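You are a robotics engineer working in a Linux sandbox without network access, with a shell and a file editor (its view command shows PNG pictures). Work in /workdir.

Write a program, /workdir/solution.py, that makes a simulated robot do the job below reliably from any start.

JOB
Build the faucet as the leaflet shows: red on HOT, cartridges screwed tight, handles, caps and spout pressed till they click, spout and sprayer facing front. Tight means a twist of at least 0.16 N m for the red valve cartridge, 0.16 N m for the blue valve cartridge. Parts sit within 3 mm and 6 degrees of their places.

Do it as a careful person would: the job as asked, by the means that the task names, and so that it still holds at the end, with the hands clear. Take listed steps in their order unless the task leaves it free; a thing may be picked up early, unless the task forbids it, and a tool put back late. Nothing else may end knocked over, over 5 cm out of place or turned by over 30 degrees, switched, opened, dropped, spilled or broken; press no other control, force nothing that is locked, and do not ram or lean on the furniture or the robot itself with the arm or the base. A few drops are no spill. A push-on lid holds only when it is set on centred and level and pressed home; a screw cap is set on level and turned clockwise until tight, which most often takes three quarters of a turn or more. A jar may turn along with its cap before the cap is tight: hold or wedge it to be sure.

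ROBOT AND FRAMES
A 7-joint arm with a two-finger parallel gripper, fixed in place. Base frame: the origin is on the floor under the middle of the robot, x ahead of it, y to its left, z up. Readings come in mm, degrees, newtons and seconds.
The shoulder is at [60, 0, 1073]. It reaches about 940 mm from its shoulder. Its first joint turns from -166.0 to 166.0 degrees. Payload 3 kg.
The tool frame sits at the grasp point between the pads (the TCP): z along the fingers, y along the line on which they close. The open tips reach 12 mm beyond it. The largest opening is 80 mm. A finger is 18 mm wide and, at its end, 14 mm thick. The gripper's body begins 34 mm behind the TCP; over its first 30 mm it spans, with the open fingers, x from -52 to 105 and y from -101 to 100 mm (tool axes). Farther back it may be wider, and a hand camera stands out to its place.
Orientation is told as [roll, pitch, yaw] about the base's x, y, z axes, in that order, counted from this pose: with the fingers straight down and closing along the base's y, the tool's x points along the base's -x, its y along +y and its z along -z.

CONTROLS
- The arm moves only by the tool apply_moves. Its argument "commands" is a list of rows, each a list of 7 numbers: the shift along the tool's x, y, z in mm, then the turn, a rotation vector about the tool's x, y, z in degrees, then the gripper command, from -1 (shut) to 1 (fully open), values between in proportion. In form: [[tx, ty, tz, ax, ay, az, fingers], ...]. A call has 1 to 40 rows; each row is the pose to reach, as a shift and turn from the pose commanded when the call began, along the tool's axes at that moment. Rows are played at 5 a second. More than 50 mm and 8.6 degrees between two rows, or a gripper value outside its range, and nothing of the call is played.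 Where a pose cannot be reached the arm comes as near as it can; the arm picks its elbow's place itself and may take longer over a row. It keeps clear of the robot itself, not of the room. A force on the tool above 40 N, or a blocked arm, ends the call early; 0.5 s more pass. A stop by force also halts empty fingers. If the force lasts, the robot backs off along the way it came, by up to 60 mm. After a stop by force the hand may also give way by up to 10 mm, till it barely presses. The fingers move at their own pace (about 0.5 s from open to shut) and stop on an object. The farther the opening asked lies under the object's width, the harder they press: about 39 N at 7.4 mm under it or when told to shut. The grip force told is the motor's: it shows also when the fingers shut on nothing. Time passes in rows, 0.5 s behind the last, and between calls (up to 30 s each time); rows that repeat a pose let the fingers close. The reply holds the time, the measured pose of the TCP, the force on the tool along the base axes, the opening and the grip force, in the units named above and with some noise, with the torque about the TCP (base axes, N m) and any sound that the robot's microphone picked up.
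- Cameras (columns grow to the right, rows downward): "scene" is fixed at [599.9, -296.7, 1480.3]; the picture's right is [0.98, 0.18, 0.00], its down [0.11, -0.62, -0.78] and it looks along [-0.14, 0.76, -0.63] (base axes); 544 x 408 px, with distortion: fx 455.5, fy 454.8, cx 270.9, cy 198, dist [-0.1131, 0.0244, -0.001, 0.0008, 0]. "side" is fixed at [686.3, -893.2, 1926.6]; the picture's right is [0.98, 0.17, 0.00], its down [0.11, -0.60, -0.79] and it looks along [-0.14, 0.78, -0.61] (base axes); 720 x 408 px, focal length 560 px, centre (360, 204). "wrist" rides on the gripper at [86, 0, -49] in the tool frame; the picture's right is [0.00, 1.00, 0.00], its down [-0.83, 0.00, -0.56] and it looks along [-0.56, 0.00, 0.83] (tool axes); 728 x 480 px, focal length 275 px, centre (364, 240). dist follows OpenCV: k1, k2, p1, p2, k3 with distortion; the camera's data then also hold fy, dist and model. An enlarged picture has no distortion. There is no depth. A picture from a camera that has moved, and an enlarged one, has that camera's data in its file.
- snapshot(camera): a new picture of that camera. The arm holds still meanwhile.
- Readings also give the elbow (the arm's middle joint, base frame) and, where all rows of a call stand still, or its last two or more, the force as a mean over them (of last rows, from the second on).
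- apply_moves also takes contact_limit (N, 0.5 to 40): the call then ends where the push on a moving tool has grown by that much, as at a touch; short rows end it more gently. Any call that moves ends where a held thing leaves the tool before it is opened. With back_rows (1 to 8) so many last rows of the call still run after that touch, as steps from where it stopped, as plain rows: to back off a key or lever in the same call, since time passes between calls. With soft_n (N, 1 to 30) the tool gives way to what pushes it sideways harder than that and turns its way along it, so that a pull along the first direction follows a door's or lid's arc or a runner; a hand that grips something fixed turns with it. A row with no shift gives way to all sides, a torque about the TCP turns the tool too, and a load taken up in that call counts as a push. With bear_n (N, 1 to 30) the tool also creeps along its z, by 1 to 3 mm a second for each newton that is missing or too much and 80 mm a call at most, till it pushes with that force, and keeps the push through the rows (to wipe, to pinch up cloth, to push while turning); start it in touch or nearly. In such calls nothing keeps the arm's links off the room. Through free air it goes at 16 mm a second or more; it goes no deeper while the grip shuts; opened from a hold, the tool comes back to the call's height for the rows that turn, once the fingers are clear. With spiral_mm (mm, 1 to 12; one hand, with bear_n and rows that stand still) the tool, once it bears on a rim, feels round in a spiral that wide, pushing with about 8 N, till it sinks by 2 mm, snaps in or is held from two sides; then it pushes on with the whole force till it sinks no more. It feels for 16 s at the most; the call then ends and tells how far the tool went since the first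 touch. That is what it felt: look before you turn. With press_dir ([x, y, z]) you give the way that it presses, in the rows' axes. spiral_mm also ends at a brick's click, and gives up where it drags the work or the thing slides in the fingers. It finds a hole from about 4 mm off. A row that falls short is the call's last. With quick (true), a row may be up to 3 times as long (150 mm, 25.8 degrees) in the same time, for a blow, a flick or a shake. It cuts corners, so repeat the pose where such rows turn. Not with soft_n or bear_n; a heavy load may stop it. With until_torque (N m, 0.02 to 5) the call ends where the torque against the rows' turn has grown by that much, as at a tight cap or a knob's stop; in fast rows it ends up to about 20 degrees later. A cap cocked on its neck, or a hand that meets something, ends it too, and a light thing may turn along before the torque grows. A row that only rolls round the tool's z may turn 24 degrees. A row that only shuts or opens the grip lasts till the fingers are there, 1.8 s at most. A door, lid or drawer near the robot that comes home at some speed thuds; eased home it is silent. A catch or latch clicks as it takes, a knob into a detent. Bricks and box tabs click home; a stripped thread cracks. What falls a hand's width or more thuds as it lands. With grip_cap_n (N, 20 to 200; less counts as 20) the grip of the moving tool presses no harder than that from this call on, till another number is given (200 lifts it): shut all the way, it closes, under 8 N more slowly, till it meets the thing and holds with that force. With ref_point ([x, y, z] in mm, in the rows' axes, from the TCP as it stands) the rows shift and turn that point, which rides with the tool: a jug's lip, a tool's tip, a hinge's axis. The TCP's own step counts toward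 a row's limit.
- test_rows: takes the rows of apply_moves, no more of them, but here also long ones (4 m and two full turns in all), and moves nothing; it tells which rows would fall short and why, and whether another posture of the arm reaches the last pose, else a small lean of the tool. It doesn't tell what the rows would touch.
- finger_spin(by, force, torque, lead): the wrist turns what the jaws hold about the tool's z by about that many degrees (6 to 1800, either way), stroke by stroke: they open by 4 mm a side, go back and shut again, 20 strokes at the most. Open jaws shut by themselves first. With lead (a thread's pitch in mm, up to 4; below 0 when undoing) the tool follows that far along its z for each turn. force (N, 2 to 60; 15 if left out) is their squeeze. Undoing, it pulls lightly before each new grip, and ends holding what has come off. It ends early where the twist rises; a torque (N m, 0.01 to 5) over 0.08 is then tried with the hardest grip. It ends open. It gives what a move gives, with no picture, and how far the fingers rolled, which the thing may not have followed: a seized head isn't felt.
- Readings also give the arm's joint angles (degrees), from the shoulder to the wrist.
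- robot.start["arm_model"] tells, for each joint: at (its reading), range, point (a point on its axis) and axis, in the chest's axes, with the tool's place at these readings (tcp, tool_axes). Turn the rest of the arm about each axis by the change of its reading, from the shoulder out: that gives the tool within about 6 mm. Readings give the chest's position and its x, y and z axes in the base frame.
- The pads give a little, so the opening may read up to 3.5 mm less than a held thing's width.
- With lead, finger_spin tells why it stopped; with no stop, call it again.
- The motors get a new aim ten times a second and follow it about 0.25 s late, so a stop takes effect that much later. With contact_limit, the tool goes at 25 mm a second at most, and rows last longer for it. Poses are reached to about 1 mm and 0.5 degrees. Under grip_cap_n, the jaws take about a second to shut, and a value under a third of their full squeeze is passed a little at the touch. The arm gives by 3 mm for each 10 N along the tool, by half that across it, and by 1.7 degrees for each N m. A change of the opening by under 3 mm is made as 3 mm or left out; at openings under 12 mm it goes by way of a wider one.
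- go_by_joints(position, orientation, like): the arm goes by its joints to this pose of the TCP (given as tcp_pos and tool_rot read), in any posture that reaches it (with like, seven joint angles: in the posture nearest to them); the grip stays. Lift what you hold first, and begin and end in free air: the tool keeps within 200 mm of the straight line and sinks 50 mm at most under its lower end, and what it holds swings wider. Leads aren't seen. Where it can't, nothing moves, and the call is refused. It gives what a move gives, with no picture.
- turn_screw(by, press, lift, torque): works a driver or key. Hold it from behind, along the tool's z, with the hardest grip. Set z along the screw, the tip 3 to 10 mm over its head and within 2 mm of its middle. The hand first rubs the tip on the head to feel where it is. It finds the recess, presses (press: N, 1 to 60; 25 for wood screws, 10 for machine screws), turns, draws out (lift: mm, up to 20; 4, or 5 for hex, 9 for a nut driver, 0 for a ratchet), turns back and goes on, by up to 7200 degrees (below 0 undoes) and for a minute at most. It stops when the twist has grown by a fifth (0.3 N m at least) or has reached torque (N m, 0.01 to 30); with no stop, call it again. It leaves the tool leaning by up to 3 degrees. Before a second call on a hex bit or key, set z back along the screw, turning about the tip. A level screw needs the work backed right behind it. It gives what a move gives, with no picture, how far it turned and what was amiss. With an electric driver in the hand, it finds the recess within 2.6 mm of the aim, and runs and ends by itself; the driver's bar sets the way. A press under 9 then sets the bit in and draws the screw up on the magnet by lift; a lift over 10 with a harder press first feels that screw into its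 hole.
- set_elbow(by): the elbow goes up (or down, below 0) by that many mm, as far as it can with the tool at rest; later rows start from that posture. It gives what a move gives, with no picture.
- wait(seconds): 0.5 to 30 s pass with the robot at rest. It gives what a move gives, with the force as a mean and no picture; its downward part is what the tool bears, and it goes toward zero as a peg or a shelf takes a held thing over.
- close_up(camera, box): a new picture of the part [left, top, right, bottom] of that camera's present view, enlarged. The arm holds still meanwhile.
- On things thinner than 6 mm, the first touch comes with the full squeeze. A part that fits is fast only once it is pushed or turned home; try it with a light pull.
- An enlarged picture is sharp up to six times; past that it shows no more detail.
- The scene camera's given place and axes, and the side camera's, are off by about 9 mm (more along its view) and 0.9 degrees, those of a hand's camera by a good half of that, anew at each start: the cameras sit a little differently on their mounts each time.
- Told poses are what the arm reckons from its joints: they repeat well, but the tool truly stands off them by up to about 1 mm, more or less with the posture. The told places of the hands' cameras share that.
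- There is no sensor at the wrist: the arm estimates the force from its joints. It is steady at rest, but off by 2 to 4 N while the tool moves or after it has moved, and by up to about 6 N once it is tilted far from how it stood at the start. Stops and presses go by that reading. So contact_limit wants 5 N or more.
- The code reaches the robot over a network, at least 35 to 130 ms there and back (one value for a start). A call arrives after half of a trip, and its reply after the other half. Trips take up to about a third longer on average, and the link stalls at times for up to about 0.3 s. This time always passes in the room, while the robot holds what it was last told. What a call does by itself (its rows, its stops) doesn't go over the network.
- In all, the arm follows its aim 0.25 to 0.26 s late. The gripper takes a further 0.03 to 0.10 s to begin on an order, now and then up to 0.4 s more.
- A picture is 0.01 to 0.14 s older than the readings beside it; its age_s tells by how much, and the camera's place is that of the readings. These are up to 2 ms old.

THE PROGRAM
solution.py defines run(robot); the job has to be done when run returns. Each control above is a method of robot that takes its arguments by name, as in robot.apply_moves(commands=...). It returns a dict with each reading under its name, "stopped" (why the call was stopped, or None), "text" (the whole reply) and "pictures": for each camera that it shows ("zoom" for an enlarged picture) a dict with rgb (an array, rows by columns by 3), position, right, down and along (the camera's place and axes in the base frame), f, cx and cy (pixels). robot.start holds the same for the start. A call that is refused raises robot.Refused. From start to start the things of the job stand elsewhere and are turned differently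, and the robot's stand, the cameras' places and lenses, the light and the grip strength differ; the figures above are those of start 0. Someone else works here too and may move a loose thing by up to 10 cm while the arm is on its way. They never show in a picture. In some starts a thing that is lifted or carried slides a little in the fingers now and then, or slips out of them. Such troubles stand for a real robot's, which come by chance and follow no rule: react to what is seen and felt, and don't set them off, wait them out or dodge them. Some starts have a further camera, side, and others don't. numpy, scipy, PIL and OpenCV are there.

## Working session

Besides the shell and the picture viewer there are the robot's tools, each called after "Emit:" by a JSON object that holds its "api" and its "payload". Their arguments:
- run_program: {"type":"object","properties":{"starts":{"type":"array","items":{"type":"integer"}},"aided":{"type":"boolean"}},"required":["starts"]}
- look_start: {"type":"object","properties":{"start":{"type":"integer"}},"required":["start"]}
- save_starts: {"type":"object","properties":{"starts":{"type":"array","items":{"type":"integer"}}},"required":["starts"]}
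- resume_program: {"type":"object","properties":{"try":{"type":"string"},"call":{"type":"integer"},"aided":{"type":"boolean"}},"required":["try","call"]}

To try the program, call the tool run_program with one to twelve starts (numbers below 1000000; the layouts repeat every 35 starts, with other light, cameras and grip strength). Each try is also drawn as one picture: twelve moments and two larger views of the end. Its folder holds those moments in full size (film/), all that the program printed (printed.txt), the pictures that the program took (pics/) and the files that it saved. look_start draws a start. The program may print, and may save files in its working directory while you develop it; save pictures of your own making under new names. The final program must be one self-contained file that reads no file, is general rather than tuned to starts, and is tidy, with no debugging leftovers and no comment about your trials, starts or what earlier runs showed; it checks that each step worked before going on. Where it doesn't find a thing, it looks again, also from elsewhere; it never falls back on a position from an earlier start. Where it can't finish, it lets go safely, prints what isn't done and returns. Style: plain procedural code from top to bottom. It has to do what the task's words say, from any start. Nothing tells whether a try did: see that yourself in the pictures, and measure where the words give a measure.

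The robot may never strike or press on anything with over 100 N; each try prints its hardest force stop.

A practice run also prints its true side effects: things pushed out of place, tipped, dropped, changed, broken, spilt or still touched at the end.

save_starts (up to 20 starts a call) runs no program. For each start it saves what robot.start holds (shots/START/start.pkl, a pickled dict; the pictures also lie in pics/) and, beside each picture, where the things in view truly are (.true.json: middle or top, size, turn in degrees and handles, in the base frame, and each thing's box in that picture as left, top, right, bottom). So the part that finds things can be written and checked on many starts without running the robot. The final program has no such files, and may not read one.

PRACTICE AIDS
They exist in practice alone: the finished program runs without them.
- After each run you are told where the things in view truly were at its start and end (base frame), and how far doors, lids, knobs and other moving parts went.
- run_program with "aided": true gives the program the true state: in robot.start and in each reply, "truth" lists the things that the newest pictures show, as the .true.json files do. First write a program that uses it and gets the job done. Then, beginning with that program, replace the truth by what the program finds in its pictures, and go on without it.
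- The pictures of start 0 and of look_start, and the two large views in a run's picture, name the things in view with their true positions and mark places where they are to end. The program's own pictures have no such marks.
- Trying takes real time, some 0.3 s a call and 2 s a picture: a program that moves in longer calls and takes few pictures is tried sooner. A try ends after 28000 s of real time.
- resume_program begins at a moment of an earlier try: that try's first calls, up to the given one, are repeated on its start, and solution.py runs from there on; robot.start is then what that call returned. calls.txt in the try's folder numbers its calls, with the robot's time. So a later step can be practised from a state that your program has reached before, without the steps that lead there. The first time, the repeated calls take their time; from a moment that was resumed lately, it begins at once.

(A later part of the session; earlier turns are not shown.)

Emit:
{"api": "run_program", "payload": {"starts": [108,109,110,111,112,113,114,115,116,117,118,119]}}

```text
start 108: the program ran to its end; ended at 757 s after 391 calls; force stops 0; side effects: none; picture: runs/042_start108/film.png
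truly, at the start (base frame, mm): faucet body middle [446.0, 626.0, 792.0], turned -44.0 degrees; valve cover middle [58.0, 728.0, 770.0], turned -67.0 degrees; valve cover middle [461.0, 231.0, 770.0], turned -83.0 degrees; spout collar middle [106.0, 537.0, 759.0], turned 84.0 degrees; side sprayer middle [689.0, 361.0, 808.0], turned -42.0 degrees; red valve cartridge middle [252.0, 743.0, 778.0], turned -42.0 degrees; red ringed handle middle [152.0, 611.0, 771.0], turned -42.0 degrees; red index cap middle [177.0, 565.0, 759.0], turned -63.0 degrees; blue valve cartridge middle [607.0, 419.0, 778.0], turned -42.0 degrees; blue ringed handle middle [484.0, 307.0, 771.0], turned -42.0 degrees; blue index cap middle [407.0, 378.0, 759.0], turned -42.0 degrees; gooseneck spout middle [157.0, 802.0, 860.0], turned -43.0 degrees; gray kit board middle [375.0, 522.0, 763.0], turned -42.0 degrees
truly, at the end (base frame, mm): faucet body middle [446.0, 626.0, 792.0], turned -44.0 degrees; valve cover middle [348.0, 719.0, 806.0], turned -3.0 degrees; valve cover middle [493.0, 581.0, 806.0], turned -33.0 degrees; spout collar middle [421.0, 650.0, 797.0], turned -41.0 degrees; side sprayer middle [542.0, 524.0, 830.0], turned -43.0 degrees; red valve cartridge middle [348.0, 719.0, 815.0], turned -92.0 degrees; red ringed handle middle [348.0, 719.0, 844.0], turned -58.0 degrees; blue valve cartridge middle [493.0, 581.0, 815.0], turned 18.0 degrees; blue ringed handle middle [493.0, 581.0, 844.0], turned -28.0 degrees; blue index cap middle [493.0, 581.0, 863.0], turned -37.0 degrees; gooseneck spout middle [382.0, 609.0, 916.0], turned -43.0 degrees; gray kit board middle [376.0, 522.0, 763.0], turned -42.0 degrees

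start 109: the program ran to its end; ended at 764 s after 387 calls; force stops 0; side effects: none; picture: runs/042_start109/film.png
truly, at the start (base frame, mm): faucet body middle [670.0, 60.0, 792.0], turned -90.0 degrees; valve cover middle [553.0, 388.0, 770.0], turned -176.0 degrees; valve cover middle [770.0, -46.0, 770.0], turned 65.0 degrees; spout collar middle [530.0, 22.0, 761.0], turned 93.0 degrees; side sprayer middle [721.0, -280.0, 808.0], turned -90.0 degrees; red valve cartridge middle [711.0, 300.0, 778.0], turned -90.0 degrees; red ringed handle middle [543.0, 305.0, 771.0], turned 81.0 degrees; red index cap middle [531.0, 199.0, 759.0], turned 65.0 degrees; blue valve cartridge middle [709.0, -180.0, 778.0], turned -90.0 degrees; blue ringed handle middle [545.0, -164.0, 771.0], turned -90.0 degrees; blue index cap middle [545.0, -59.0, 759.0], turned -90.0 degrees; gooseneck spout middle [691.0, 411.0, 860.0], turned -91.0 degrees; gray kit board middle [630.0, 61.0, 763.0], turned -90.0 degrees
truly, at the end (base frame, mm): faucet body middle [670.0, 60.0, 792.0], turned -90.0 degrees; valve cover middle [670.0, 195.0, 806.0], turned -148.0 degrees; valve cover middle [670.0, -5.0, 806.0], turned 56.0 degrees; spout collar middle [670.0, 95.0, 797.0], turned 138.0 degrees; side sprayer middle [662.0, -80.0, 830.0], turned -90.0 degrees; red valve cartridge middle [671.0, 195.0, 815.0], turned -141.0 degrees; red ringed handle middle [671.0, 195.0, 844.0], turned 66.0 degrees; red index cap middle [671.0, 195.0, 863.0], turned 60.0 degrees; blue valve cartridge middle [670.0, -5.0, 815.0], turned -46.0 degrees; blue ringed handle middle [670.0, -5.0, 844.0], turned -71.0 degrees; blue index cap middle [670.0, -5.0, 863.0], turned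 -85.0 degrees; gooseneck spout middle [613.0, 95.0, 916.0], turned -90.0 degrees; gray kit board middle [630.0, 61.0, 763.0], turned -90.0 degrees

start 110: the program ran to its end; ended at 916 s after 424 calls; force stops 0; side effects: none; picture: runs/042_start110/film.png
truly, at the start (base frame, mm): faucet body middle [575.0, 48.0, 792.0], turned -90.0 degrees; valve cover middle [597.0, 462.0, 770.0], turned -161.0 degrees; valve cover middle [413.0, -264.0, 770.0], turned 132.0 degrees; spout collar middle [382.0, 248.0, 761.0], turned -60.0 degrees; side sprayer middle [629.0, -292.0, 808.0], turned -90.0 degrees; red valve cartridge middle [614.0, 288.0, 778.0], turned -90.0 degrees; red ringed handle middle [449.0, 272.0, 771.0], turned -90.0 degrees; red index cap middle [448.0, 198.0, 759.0], turned 106.0 degrees; blue valve cartridge middle [616.0, -192.0, 778.0], turned -90.0 degrees; blue ringed handle middle [451.0, -178.0, 771.0], turned -90.0 degrees; blue index cap middle [451.0, -73.0, 759.0], turned -90.0 degrees; gooseneck spout middle [592.0, 398.0, 860.0], turned -90.0 degrees; gray kit board middle [535.0, 48.0, 763.0], turned -90.0 degrees
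truly, at the end (base frame, mm): faucet body middle [574.0, 48.0, 792.0], turned -90.0 degrees; valve cover middle [573.0, 182.0, 806.0], turned -171.0 degrees; valve cover middle [575.0, -18.0, 806.0], turned -134.0 degrees; spout collar middle [574.0, 82.0, 797.0], turned -65.0 degrees; side sprayer middle [568.0, -92.0, 830.0], turned -90.0 degrees; red valve cartridge middle [573.0, 183.0, 815.0], turned -145.0 degrees; red ringed handle middle [573.0, 183.0, 844.0], turned -84.0 degrees; red index cap middle [573.0, 183.0, 863.0], turned 116.0 degrees; blue valve cartridge middle [575.0, -17.0, 815.0], turned -45.0 degrees; blue ringed handle middle [575.0, -17.0, 844.0], turned -65.0 degrees; blue index cap middle [575.0, -17.0, 863.0], turned -80.0 degrees; gooseneck spout middle [517.0, 82.0, 916.0], turned -89.0 degrees; gray kit board middle [535.0, 48.0, 763.0], turned -90.0 degrees; faucet leaflet middle [860.0, 46.0, 873.0], turned -99.0 degrees

start 111: the program ran to its end; ended at 1186 s after 580 calls; force stops 0; side effects: none; picture: runs/042_start111/film.png
truly, at the start (base frame, mm): faucet body middle [531.0, 484.0, 792.0], turned -45.0 degrees; valve cover middle [297.0, 843.0, 770.0], turned 98.0 degrees; valve cover middle [477.0, 280.0, 770.0], turned -157.0 degrees; spout collar middle [247.0, 463.0, 757.0], turned 84.0 degrees; side sprayer middle [808.0, 281.0, 808.0], turned -45.0 degrees; red valve cartridge middle [387.0, 659.0, 767.0], turned -112.0 degrees; red ringed handle middle [283.0, 555.0, 771.0], turned -45.0 degrees; red index cap middle [321.0, 522.0, 759.0], turned 142.0 degrees; blue valve cartridge middle [729.0, 343.0, 778.0], turned -45.0 degrees; blue ringed handle middle [607.0, 251.0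, 771.0], turned 160.0 degrees; blue index cap middle [527.0, 311.0, 759.0], turned -45.0 degrees; gooseneck spout middle [296.0, 745.0, 860.0], turned -45.0 degrees
truly, at the end (base frame, mm): faucet body middle [530.0, 484.0, 792.0], turned -45.0 degrees; valve cover middle [435.0, 579.0, 806.0], turned 27.0 degrees; valve cover middle [577.0, 438.0, 806.0], turned -171.0 degrees; spout collar middle [506.0, 508.0, 797.0], turned -73.0 degrees; side sprayer middle [624.0, 380.0, 830.0], turned -45.0 degrees; red valve cartridge middle [435.0, 579.0, 815.0], turned 170.0 degrees; red ringed handle middle [435.0, 579.0, 844.0], turned -70.0 degrees; red index cap middle [435.0, 579.0, 863.0], turned 136.0 degrees; blue valve cartridge middle [576.0, 438.0, 815.0], turned -15.0 degrees; blue ringed handle middle [576.0, 438.0, 844.0], turned -112.0 degrees; blue index cap middle [576.0, 438.0, 863.0], turned -39.0 degrees; gooseneck spout middle [466.0, 468.0, 916.0], turned -45.0 degrees; gray kit board middle [503.0, 456.0, 763.0], turned -45.0 degrees

start 112: the program ran to its end; ended at 1147 s after 560 calls; force stops 0; side effects: wj tap ring on the floor; picture: runs/042_start112/film.png
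truly, at the start (base frame, mm): faucet body middle [521.0, 623.0, 792.0], turned 131.0 degrees; valve cover middle [254.0, 493.0, 770.0], turned -94.0 degrees; valve cover middle [343.0, 377.0, 765.0], turned -105.0 degrees; spout collar middle [427.0, 348.0, 761.0], turned 8.0 degrees; side sprayer middle [747.0, 372.0, 808.0], turned -43.0 degrees; red valve cartridge middle [317.0, 762.0, 778.0], turned -43.0 degrees; red ringed handle middle [214.0, 632.0, 771.0], turned -43.0 degrees; red index cap middle [291.0, 559.0, 759.0], turned -43.0 degrees; blue valve cartridge middle [654.0, 460.0, 766.0], turned 139.0 degrees; blue ringed handle middle [538.0, 337.0, 771.0], turned 30.0 degrees; blue index cap middle [481.0, 385.0, 759.0], turned 166.0 degrees; gooseneck spout middle [222.0, 823.0, 860.0], turned -44.0 degrees; gray kit board middle [436.0, 539.0, 763.0], turned -43.0 degrees
truly, at the end (base frame, mm): faucet body middle [521.0, 623.0, 792.0], turned 131.0 degrees; valve cover middle [480.0, 672.0, 806.0], turned 26.0 degrees; valve cover middle [608.0, 520.0, 806.0], turned 169.0 degrees; spout collar middle [221.0, 559.0, 9.0], turned 48.0 degrees; side sprayer middle [747.0, 372.0, 808.0], turned -43.0 degrees; red valve cartridge middle [609.0, 520.0, 815.0], turned -103.0 degrees; red ringed handle middle [609.0, 520.0, 844.0], turned -78.0 degrees; red index cap middle [609.0, 520.0, 863.0], turned -69.0 degrees; blue valve cartridge middle [479.0, 672.0, 815.0], turned 112.0 degrees; blue ringed handle middle [479.0, 672.0, 844.0], turned -19.0 degrees; blue index cap middle [479.0, 672.0, 863.0], turned 89.0 degrees; gooseneck spout middle [222.0, 823.0, 860.0], turned -44.0 degrees; gray kit board middle [436.0, 539.0, 763.0], turned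 -43.0 degrees
Stopped: the spout collar is not to be seen. Not done: spout collar, spout, sprayer

start 113: the program ran to its end; ended at 922 s after 434 calls; force stops 0; side effects: none; picture: runs/042_start113/film.png
truly, at the start (base frame, mm): faucet body middle [719.0, -91.0, 792.0], turned -88.0 degrees; valve cover middle [720.0, 380.0, 766.0], turned 166.0 degrees; valve cover middle [630.0, -380.0, 770.0], turned -114.0 degrees; spout collar middle [503.0, -160.0, 761.0], turned 175.0 degrees; side sprayer middle [734.0, -394.0, 808.0], turned -91.0 degrees; red valve cartridge middle [729.0, 186.0, 778.0], turned -91.0 degrees; red ringed handle middle [564.0, 173.0, 771.0], turned -91.0 degrees; red index cap middle [573.0, 110.0, 759.0], turned -141.0 degrees; blue valve cartridge middle [743.0, -321.0, 765.0], turned -89.0 degrees; blue ringed handle middle [559.0, -277.0, 771.0], turned -91.0 degrees; blue index cap middle [563.0, -188.0, 759.0], turned -55.0 degrees; gooseneck spout middle [709.0, 297.0, 860.0], turned -91.0 degrees; gray kit board middle [646.0, -53.0, 763.0], turned -91.0 degrees
truly, at the end (base frame, mm): faucet body middle [719.0, -91.0, 792.0], turned -88.0 degrees; valve cover middle [714.0, 44.0, 806.0], turned 45.0 degrees; valve cover middle [722.0, -156.0, 806.0], turned -131.0 degrees; spout collar middle [717.0, -56.0, 797.0], turned -180.0 degrees; side sprayer middle [717.0, -232.0, 830.0], turned -87.0 degrees; red valve cartridge middle [713.0, 43.0, 815.0], turned -146.0 degrees; red ringed handle middle [713.0, 43.0, 844.0], turned -106.0 degrees; red index cap middle [713.0, 43.0, 863.0], turned -150.0 degrees; blue valve cartridge middle [721.0, -156.0, 815.0], turned -156.0 degrees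; blue ringed handle middle [721.0, -156.0, 844.0], turned -76.0 degrees; blue index cap middle [721.0, -156.0, 863.0], turned -44.0 degrees; gooseneck spout middle [661.0, -58.0, 916.0], turned -88.0 degrees; gray kit board middle [646.0, -53.0, 763.0], turned -91.0 degrees

start 114: the program ran to its end; ended at 870 s after 437 calls; force stops 0; side effects: none; picture: runs/042_start114/film.png
truly, at the start (base frame, mm): faucet body middle [614.0, -439.0, 792.0], turned 33.0 degrees; valve cover middle [721.0, -93.0, 770.0], turned -165.0 degrees; valve cover middle [338.0, -433.0, 770.0], turned -103.0 degrees; spout collar middle [360.0, -603.0, 761.0], turned -171.0 degrees; side sprayer middle [424.0, -700.0, 808.0], turned -133.0 degrees; red valve cartridge middle [807.0, -265.0, 778.0], turned -133.0 degrees; red ringed handle middle [676.0, -164.0, 771.0], turned -133.0 degrees; red index cap middle [634.0, -224.0, 759.0], turned 85.0 degrees; blue valve cartridge middle [483.0, -618.0, 778.0], turned -133.0 degrees; blue ringed handle middle [371.0, -496.0, 771.0], turned -133.0 degrees; blue index cap middle [442.0, -418.0, 759.0], turned -133.0 degrees; gooseneck spout middle [867.0, -169.0, 860.0], turned -133.0 degrees
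truly, at the end (base frame, mm): faucet body middle [613.0, -438.0, 792.0], turned 33.0 degrees; valve cover middle [668.0, -402.0, 806.0], turned 169.0 degrees; valve cover middle [500.0, -512.0, 806.0], turned -77.0 degrees; spout collar middle [584.0, -458.0, 797.0], turned -117.0 degrees; side sprayer middle [735.0, -368.0, 830.0], turned 34.0 degrees; red valve cartridge middle [500.0, -511.0, 815.0], turned 176.0 degrees; red ringed handle middle [500.0, -511.0, 844.0], turned -168.0 degrees; red index cap middle [500.0, -511.0, 863.0], turned 57.0 degrees; blue valve cartridge middle [668.0, -403.0, 815.0], turned -38.0 degrees; blue ringed handle middle [668.0, -403.0, 844.0], turned -108.0 degrees; blue index cap middle [668.0, -403.0, 863.0], turned -110.0 degrees; gooseneck spout middle [615.0, -504.0, 916.0], turned 34.0 degrees; gray kit board middle [586.0, -387.0, 763.0], turned -133.0 degrees

start 115: the program ran to its end; ended at 934 s after 474 calls; force stops 0; side effects: none; picture: runs/042_start115/film.png
truly, at the start (base frame, mm): faucet body middle [550.0, 568.0, 792.0], turned 136.0 degrees; valve cover middle [333.0, 707.0, 770.0], turned 118.0 degrees; valve cover middle [785.0, 283.0, 770.0], turned 91.0 degrees; spout collar middle [466.0, 330.0, 756.0], turned -62.0 degrees; side sprayer middle [786.0, 383.0, 808.0], turned 98.0 degrees; red valve cartridge middle [370.0, 779.0, 778.0], turned -44.0 degrees; red ringed handle middle [261.0, 628.0, 771.0], turned -6.0 degrees; red index cap middle [343.0, 577.0, 759.0], turned -44.0 degrees; blue valve cartridge middle [717.0, 447.0, 778.0], turned -44.0 degrees; blue ringed handle middle [592.0, 339.0, 771.0], turned -44.0 degrees; blue index cap middle [516.0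, 411.0, 759.0], turned -44.0 degrees; gooseneck spout middle [276.0, 841.0, 860.0], turned -44.0 degrees
truly, at the end (base frame, mm): faucet body middle [549.0, 567.0, 792.0], turned 136.0 degrees; valve cover middle [501.0, 612.0, 806.0], turned 98.0 degrees; valve cover middle [647.0, 474.0, 806.0], turned 31.0 degrees; spout collar middle [574.0, 543.0, 797.0], turned 117.0 degrees; side sprayer middle [453.0, 669.0, 830.0], turned 137.0 degrees; red ringed handle middle [647.0, 474.0, 844.0], turned -33.0 degrees; red index cap middle [647.0, 474.0, 863.0], turned -69.0 degrees; blue valve cartridge middle [502.0, 612.0, 815.0], turned 67.0 degrees; blue ringed handle middle [502.0, 612.0, 844.0], turned -24.0 degrees; blue index cap middle [502.0, 612.0, 863.0], turned -33.0 degrees; gooseneck spout middle [613.0, 584.0, 916.0], turned 137.0 degrees; gray kit board middle [488.0, 556.0, 763.0], turned -44.0 degrees

start 116: the program ran to its end; ended at 874 s after 447 calls; force stops 0; side effects: none; picture: runs/042_start116/film.png
truly, at the start (base frame, mm): faucet body middle [672.0, 51.0, 792.0], turned -89.0 degrees; valve cover middle [479.0, 176.0, 770.0], turned -37.0 degrees; valve cover middle [803.0, -217.0, 770.0], turned 173.0 degrees; spout collar middle [479.0, 27.0, 761.0], turned 94.0 degrees; side sprayer middle [733.0, -288.0, 808.0], turned -89.0 degrees; red valve cartridge middle [687.0, 297.0, 767.0], turned 157.0 degrees; red ringed handle middle [555.0, 272.0, 771.0], turned -155.0 degrees; red index cap middle [559.0, 169.0, 759.0], turned -143.0 degrees; blue valve cartridge middle [718.0, -188.0, 778.0], turned -89.0 degrees; blue ringed handle middle [553.0, -177.0, 771.0], turned -89.0 degrees; blue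 index cap middle [550.0, -72.0, 759.0], turned -89.0 degrees; gooseneck spout middle [683.0, 401.0, 860.0], turned -89.0 degrees
truly, at the end (base frame, mm): faucet body middle [671.0, 50.0, 792.0], turned -89.0 degrees; valve cover middle [668.0, 186.0, 806.0], turned -37.0 degrees; valve cover middle [673.0, -15.0, 806.0], turned 158.0 degrees; spout collar middle [670.0, 85.0, 797.0], turned 115.0 degrees; side sprayer middle [667.0, -90.0, 830.0], turned -89.0 degrees; red valve cartridge middle [668.0, 185.0, 815.0], turned 168.0 degrees; red ringed handle middle [668.0, 185.0, 844.0], turned 149.0 degrees; red index cap middle [668.0, 185.0, 863.0], turned -145.0 degrees; blue valve cartridge middle [673.0, -15.0, 815.0], turned -45.0 degrees; blue ringed handle middle [673.0, -15.0, 844.0], turned -69.0 degrees; blue index cap middle [673.0, -15.0, 863.0], turned -83.0 degrees; gooseneck spout middle [614.0, 85.0, 916.0], turned -89.0 degrees; gray kit board middle [632.0, 50.0, 763.0], turned -89.0 degrees

start 117: the program ran to its end; ended at 764 s after 399 calls; force stops 0; side effects: none; picture: runs/042_start117/film.png
truly, at the start (base frame, mm): faucet body middle [351.0, 512.0, 792.0], turned -45.0 degrees; valve cover middle [232.0, 456.0, 770.0], turned -52.0 degrees; valve cover middle [268.0, 401.0, 770.0], turned -51.0 degrees; spout collar middle [56.0, 525.0, 761.0], turned -15.0 degrees; side sprayer middle [630.0, 311.0, 808.0], turned -45.0 degrees; red valve cartridge middle [208.0, 709.0, 778.0], turned -45.0 degrees; red ringed handle middle [122.0, 583.0, 771.0], turned -173.0 degrees; red index cap middle [178.0, 508.0, 759.0], turned -45.0 degrees; blue valve cartridge middle [550.0, 372.0, 778.0], turned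 -45.0 degrees; blue ringed handle middle [424.0, 265.0, 771.0], turned -45.0 degrees; blue index cap middle [365.0, 319.0, 759.0], turned -62.0 degrees; gooseneck spout middle [115.0, 772.0, 860.0], turned -45.0 degrees
truly, at the end (base frame, mm): faucet body middle [350.0, 511.0, 792.0], turned -45.0 degrees; valve cover middle [254.0, 606.0, 806.0], turned -67.0 degrees; valve cover middle [396.0, 466.0, 806.0], turned -36.0 degrees; spout collar middle [326.0, 536.0, 797.0], turned -20.0 degrees; side sprayer middle [444.0, 408.0, 830.0], turned -45.0 degrees; red valve cartridge middle [254.0, 606.0, 815.0], turned -74.0 degrees; red ringed handle middle [254.0, 606.0, 845.0], turned -168.0 degrees; red index cap middle [254.0, 606.0, 863.0], turned -49.0 degrees; blue valve cartridge middle [397.0, 466.0, 815.0], turned 20.0 degrees; blue ringed handle middle [397.0, 466.0, 844.0], turned -24.0 degrees; blue index cap middle [397.0, 466.0, 863.0], turned -53.0 degrees; gooseneck spout middle [285.0, 496.0, 916.0], turned -45.0 degrees; gray kit board middle [323.0, 484.0, 763.0], turned -45.0 degrees

start 118: the program ran to its end; ended at 904 s after 436 calls; force stops 0; side effects: none; picture: runs/042_start118/film.png
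truly, at the start (base frame, mm): faucet body middle [664.0, 43.0, 792.0], turned 109.0 degrees; valve cover middle [417.0, 40.0, 765.0], turned 83.0 degrees; valve cover middle [634.0, -364.0, 770.0], turned 1.0 degrees; spout collar middle [608.0, 299.0, 761.0], turned 88.0 degrees; side sprayer middle [683.0, -294.0, 808.0], turned -91.0 degrees; red valve cartridge middle [680.0, 286.0, 778.0], turned -91.0 degrees; red ringed handle middle [515.0, 273.0, 771.0], turned -91.0 degrees; red index cap middle [527.0, 189.0, 759.0], turned 103.0 degrees; blue valve cartridge middle [662.0, -163.0, 766.0], turned -23.0 degrees; blue ringed handle middle [508.0, -176.0, 771.0], turned -91.0 degrees; blue index cap middle [516.0, -119.0, 759.0], turned 59.0 degrees; gooseneck spout middle [661.0, 397.0, 860.0], turned -91.0 degrees; gray kit board middle [596.0, 47.0, 763.0], turned -91.0 degrees
truly, at the end (base frame, mm): faucet body middle [664.0, 43.0, 792.0], turned 109.0 degrees; valve cover middle [644.0, 105.0, 806.0], turned 108.0 degrees; valve cover middle [707.0, -85.0, 806.0], turned 71.0 degrees; spout collar middle [675.0, 10.0, 797.0], turned -36.0 degrees; side sprayer middle [627.0, 179.0, 830.0], turned 109.0 degrees; red valve cartridge middle [708.0, -85.0, 815.0], turned -166.0 degrees; red ringed handle middle [708.0, -85.0, 844.0], turned -131.0 degrees; red index cap middle [708.0, -85.0, 863.0], turned 73.0 degrees; blue valve cartridge middle [643.0, 105.0, 815.0], turned -38.0 degrees; blue ringed handle middle [643.0, 105.0, 844.0], turned -46.0 degrees; blue index cap middle [643.0, 105.0, 863.0], turned 85.0 degrees; gooseneck spout middle [729.0, 28.0, 916.0], turned 109.0 degrees; gray kit board middle [596.0, 47.0, 763.0], turned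 -91.0 degrees

start 119: the program ran to its end; ended at 806 s after 407 calls; force stops 0; side effects: none; picture: runs/042_start119/film.png
truly, at the start (base frame, mm): faucet body middle [509.0, 445.0, 792.0], turned -45.0 degrees; valve cover middle [485.0, 328.0, 770.0], turned -20.0 degrees; valve cover middle [629.0, 251.0, 770.0], turned -46.0 degrees; spout collar middle [551.0, 572.0, 761.0], turned -143.0 degrees; side sprayer middle [786.0, 242.0, 808.0], turned -45.0 degrees; red valve cartridge middle [368.0, 643.0, 778.0], turned -45.0 degrees; red ringed handle middle [262.0, 516.0, 771.0], turned -45.0 degrees; red index cap middle [336.0, 442.0, 759.0], turned -45.0 degrees; blue valve cartridge middle [707.0, 304.0, 778.0], turned -45.0 degrees; blue ringed handle middle [580.0, 198.0, 771.0], turned -45.0 degrees; blue index cap middle [547.0, 251.0, 759.0], turned 128.0 degrees; gooseneck spout middle [275.0, 707.0, 860.0], turned -45.0 degrees; gray kit board middle [481.0, 417.0, 763.0], turned -45.0 degrees
truly, at the end (base frame, mm): faucet body middle [509.0, 445.0, 792.0], turned -45.0 degrees; valve cover middle [412.0, 540.0, 806.0], turned 0.0 degrees; valve cover middle [554.0, 399.0, 806.0], turned -111.0 degrees; spout collar middle [484.0, 469.0, 797.0], turned -78.0 degrees; side sprayer middle [602.0, 341.0, 830.0], turned -45.0 degrees; red valve cartridge middle [413.0, 540.0, 815.0], turned -100.0 degrees; red ringed handle middle [413.0, 540.0, 844.0], turned -55.0 degrees; red index cap middle [413.0, 540.0, 863.0], turned -44.0 degrees; blue valve cartridge middle [555.0, 399.0, 815.0], turned -105.0 degrees; blue ringed handle middle [555.0, 399.0, 844.0], turned -26.0 degrees; blue index cap middle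 [555.0, 399.0, 863.0], turned 137.0 degrees; gooseneck spout middle [444.0, 430.0, 916.0], turned -45.0 degrees; gray kit board middle [481.0, 417.0, 763.0], turned -45.0 degrees
```

View /workdir/runs/042_start112/film.png

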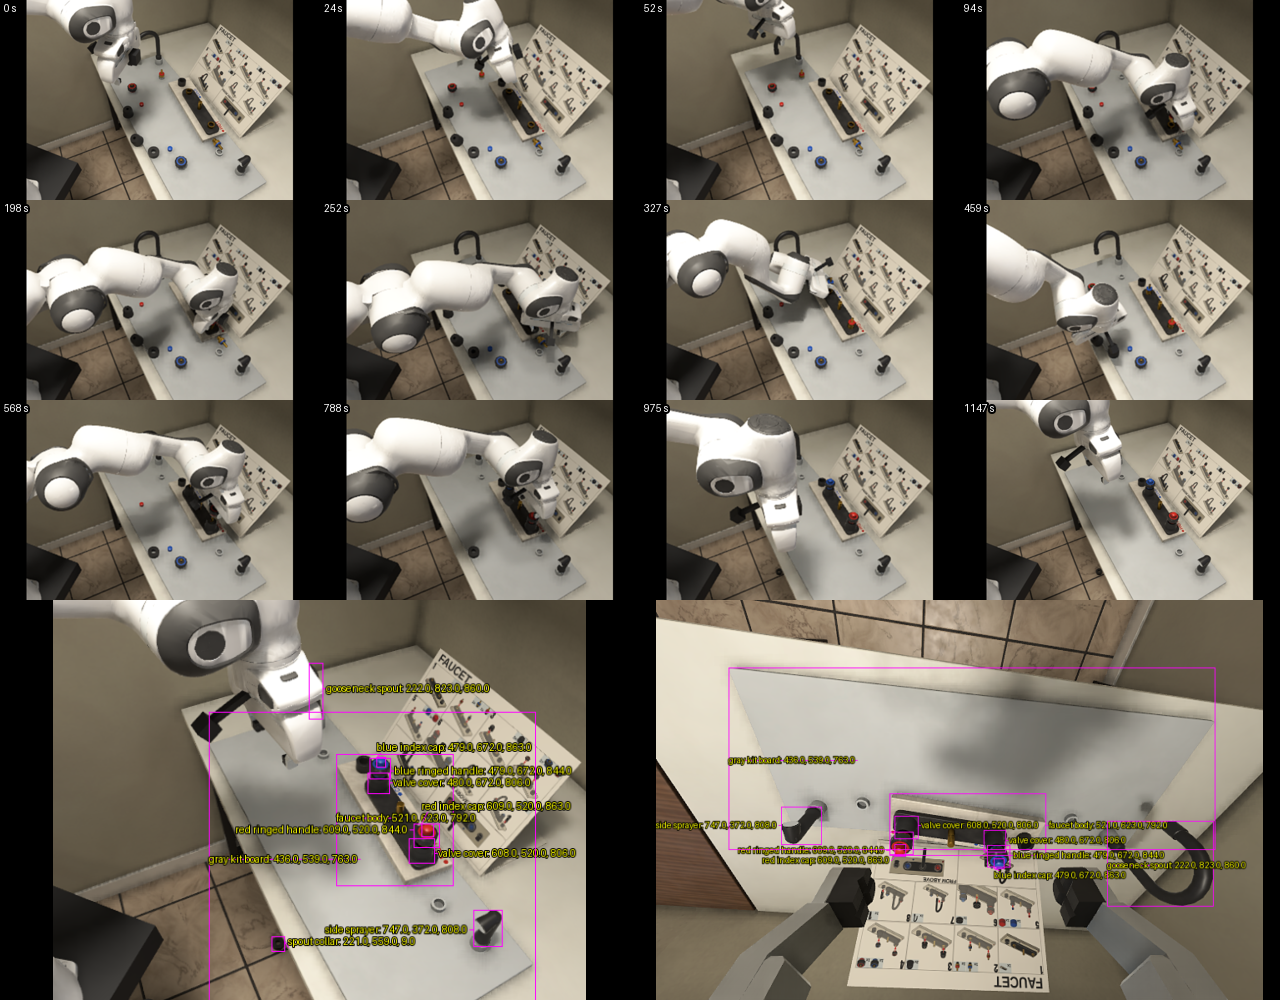

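View /workdir/runs/042_start108/film.png

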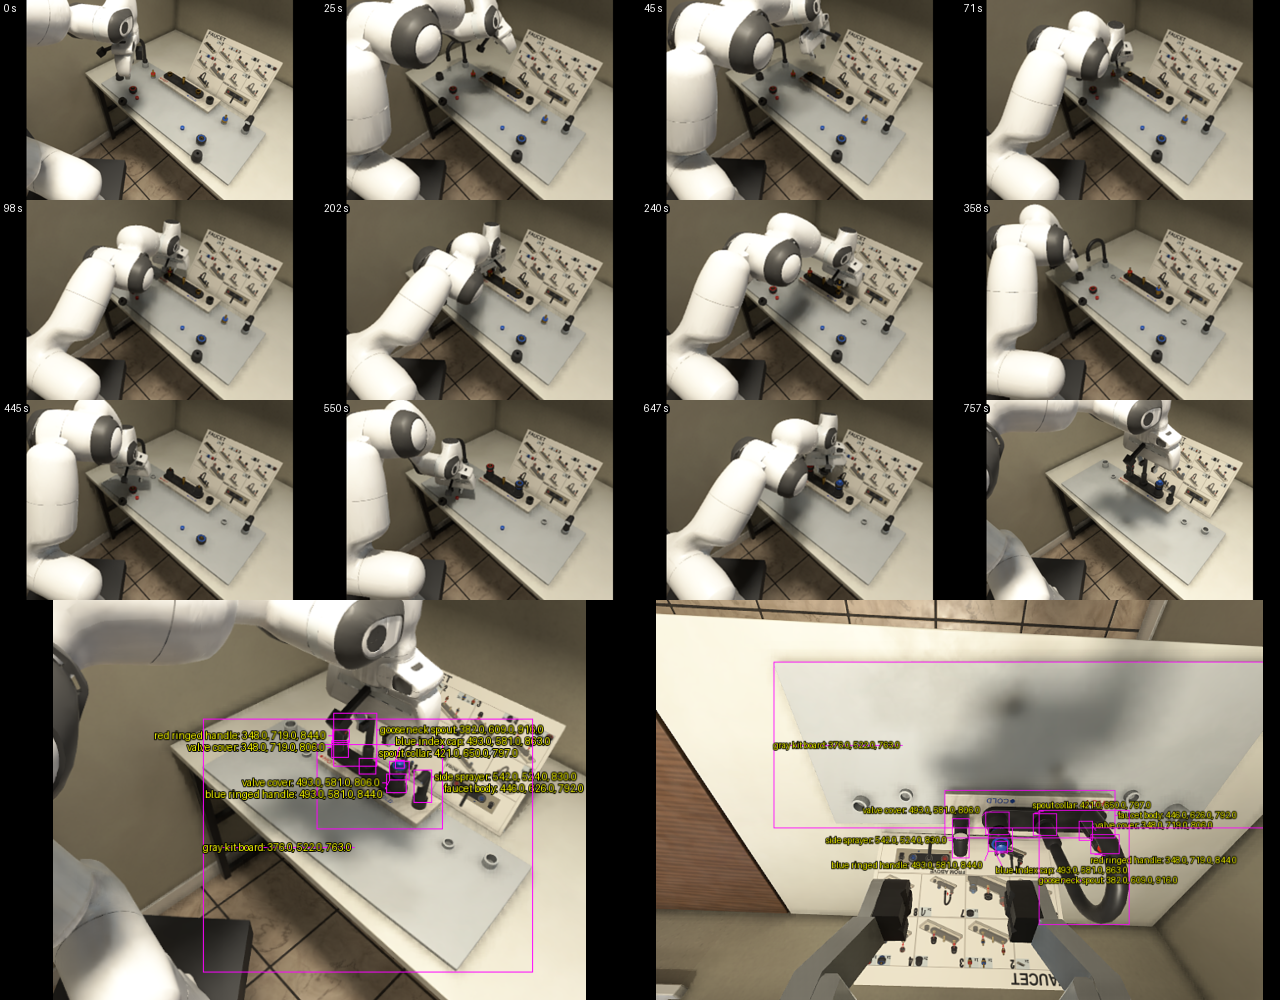

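```bash
cd /workdir; ls runs/042_start112; head -5 runs/042_start112/calls.txt | cut -c1-300; tail -n 110 runs/042_start112/calls.txt | cut -c1-170
```

```text
calls.txt
film
film.png
pics
printed.txt
solution.py
1 1.1 s apply_moves
2 1.8 s apply_moves
3 4.2 s apply_moves
4 4.3 s snapshot
5 6.7 s apply_moves
451 956.4 s snapshot
452 959.2 s apply_moves
453 959.3 s snapshot
454 961.9 s apply_moves
455 962.0 s snapshot
456 968.4 s apply_moves
457 968.4 s close_up
458 970.6 s apply_moves
459 970.7 s close_up
460 975.2 s apply_moves
461 975.2 s snapshot
462 978.0 s apply_moves
463 978.1 s snapshot
464 981.0 s apply_moves
465 981.0 s snapshot
466 984.0 s apply_moves
467 984.1 s snapshot
468 987.0 s apply_moves
469 987.0 s snapshot
470 989.6 s apply_moves
471 989.8 s snapshot
472 996.0 s apply_moves
473 996.1 s close_up
474 998.5 s apply_moves
475 998.6 s close_up
476 1003.8 s apply_moves
477 1003.9 s snapshot
478 1006.8 s apply_moves
479 1006.9 s snapshot
480 1009.3 s apply_moves
481 1010.4 s set_elbow
482 1010.4 s snapshot
483 1013.1 s apply_moves
484 1013.1 s snapshot
485 1015.9 s apply_moves
486 1016.0 s snapshot
487 1018.7 s apply_moves
488 1018.9 s snapshot
489 1025.0 s apply_moves
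490 1025.1 s close_up
491 1027.5 s apply_moves
492 1027.6 s close_up
493 1032.8 s apply_moves
494 1032.9 s snapshot
495 1035.3 s apply_moves
496 1035.3 s snapshot
497 1038.0 s apply_moves
498 1038.1 s snapshot
499 1041.0 s apply_moves
500 1041.1 s snapshot
501 1043.9 s apply_moves
502 1044.0 s snapshot
503 1046.6 s apply_moves
504 1046.8 s snapshot
505 1053.0 s apply_moves
506 1053.1 s close_up
507 1055.6 s apply_moves
508 1055.6 s close_up
509 1060.5 s apply_moves
510 1060.5 s snapshot
511 1063.3 s apply_moves
512 1063.4 s snapshot
513 1066.0 s apply_moves
514 1066.1 s snapshot
515 1069.3 s apply_moves
516 1069.3 s snapshot
517 1072.2 s apply_moves
518 1072.2 s snapshot
519 1074.8 s apply_moves
520 1074.9 s snapshot
521 1080.8 s apply_moves
522 1080.9 s close_up
523 1083.3 s apply_moves
524 1083.4 s close_up
525 1088.7 s apply_moves
526 1090.2 s set_elbow
527 1090.3 s snapshot
528 1093.1 s apply_moves
529 1093.2 s snapshot
530 1095.9 s apply_moves
531 1096.0 s snapshot
532 1098.6 s apply_moves
533 1098.7 s snapshot
534 1101.5 s apply_moves
535 1101.6 s snapshot
536 1104.2 s apply_moves
537 1104.3 s snapshot
538 1110.5 s apply_moves
539 1110.6 s close_up
540 1113.2 s apply_moves
541 1113.3 s close_up
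542 1118.1 s apply_moves
543 1118.2 s snapshot
544 1120.8 s apply_moves
545 1122.0 s set_elbow
546 1122.0 s snapshot
547 1124.7 s apply_moves
548 1125.8 s set_elbow
549 1125.9 s snapshot
550 1128.9 s apply_moves
551 1129.1 s snapshot
552 1131.9 s apply_moves
553 1132.0 s snapshot
554 1134.6 s apply_moves
555 1134.6 s snapshot
556 1140.8 s apply_moves
557 1140.9 s close_up
558 1143.5 s apply_moves
559 1143.5 s close_up
560 1147.1 s apply_moves
```

```bash
cd /workdir && sed -n 385,452p runs/042_start112/calls.txt | cut -c1-170 | paste - - - ; ls runs/042_start112/pics | grep png | tail -n 75 | head -30 | paste - - - - -; ls runs/042_start108/pics | grep png | tail -n 12 | paste - - - -; ls runs/042_start115/pics | grep png | tail -n 4 | paste - - - -
```

```text
385 837.0 s apply_moves	386 838.8 s apply_moves	387 840.3 s apply_moves
388 841.7 s apply_moves	389 844.3 s apply_moves	390 845.5 s set_elbow
391 845.5 s snapshot	392 848.0 s apply_moves	393 848.0 s snapshot
394 850.6 s apply_moves	395 850.7 s snapshot	396 853.5 s apply_moves
397 853.6 s snapshot	398 856.4 s apply_moves	399 856.4 s snapshot
400 859.0 s apply_moves	401 859.1 s snapshot	402 865.3 s apply_moves
403 865.4 s close_up	404 867.8 s apply_moves	405 867.9 s close_up
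406 872.5 s apply_moves	407 872.6 s snapshot	408 875.4 s apply_moves
409 875.5 s snapshot	410 878.3 s apply_moves	411 878.4 s snapshot
412 881.6 s apply_moves	413 881.6 s snapshot	414 884.5 s apply_moves
415 884.5 s snapshot	416 886.9 s apply_moves	417 887.0 s snapshot
418 902.6 s apply_moves	419 902.7 s close_up	420 905.3 s apply_moves
421 905.4 s close_up	422 908.0 s apply_moves	423 908.1 s close_up
424 912.3 s apply_moves	425 912.4 s close_up	426 918.3 s apply_moves
427 918.4 s snapshot	428 921.0 s apply_moves	429 921.0 s snapshot
430 923.6 s apply_moves	431 923.7 s snapshot	432 926.3 s apply_moves
433 926.4 s snapshot	434 929.2 s apply_moves	435 929.3 s snapshot
436 931.9 s apply_moves	437 931.9 s snapshot	438 938.1 s apply_moves
439 938.2 s close_up	440 940.9 s apply_moves	441 940.9 s close_up
442 945.8 s apply_moves	443 945.8 s snapshot	444 948.5 s apply_moves
445 949.6 s set_elbow	446 949.7 s snapshot	447 952.3 s apply_moves
448 953.5 s set_elbow	449 953.5 s snapshot	450 956.4 s apply_moves
451 956.4 s snapshot	452 959.2 s apply_moves	
446_zoom.png	448_wrist.png	451_wrist.png	453_wrist.png	455_wrist.png
457_wrist.png	459_wrist.png	461_zoom.png	463_zoom.png	465_zoom.png
467_zoom.png	469_wrist.png	471_wrist.png	474_wrist.png	476_wrist.png
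478_wrist.png	480_wrist.png	482_zoom.png	484_zoom.png	486_wrist.png
489_wrist.png	492_wrist.png	494_wrist.png	496_wrist.png	498_wrist.png
500_zoom.png	502_zoom.png	505_wrist.png	507_wrist.png	509_wrist.png
387_zoom.png	400_zoom.png	404_zoom.png	406_zoom.png
409_zoom.png	412_zoom.png	415_zoom.png	417_zoom.png
418_zoom.png	420_zoom.png	421_zoom.png	428_zoom.png
497_zoom.png	499_zoom.png	500_zoom.png	515_zoom.png
```

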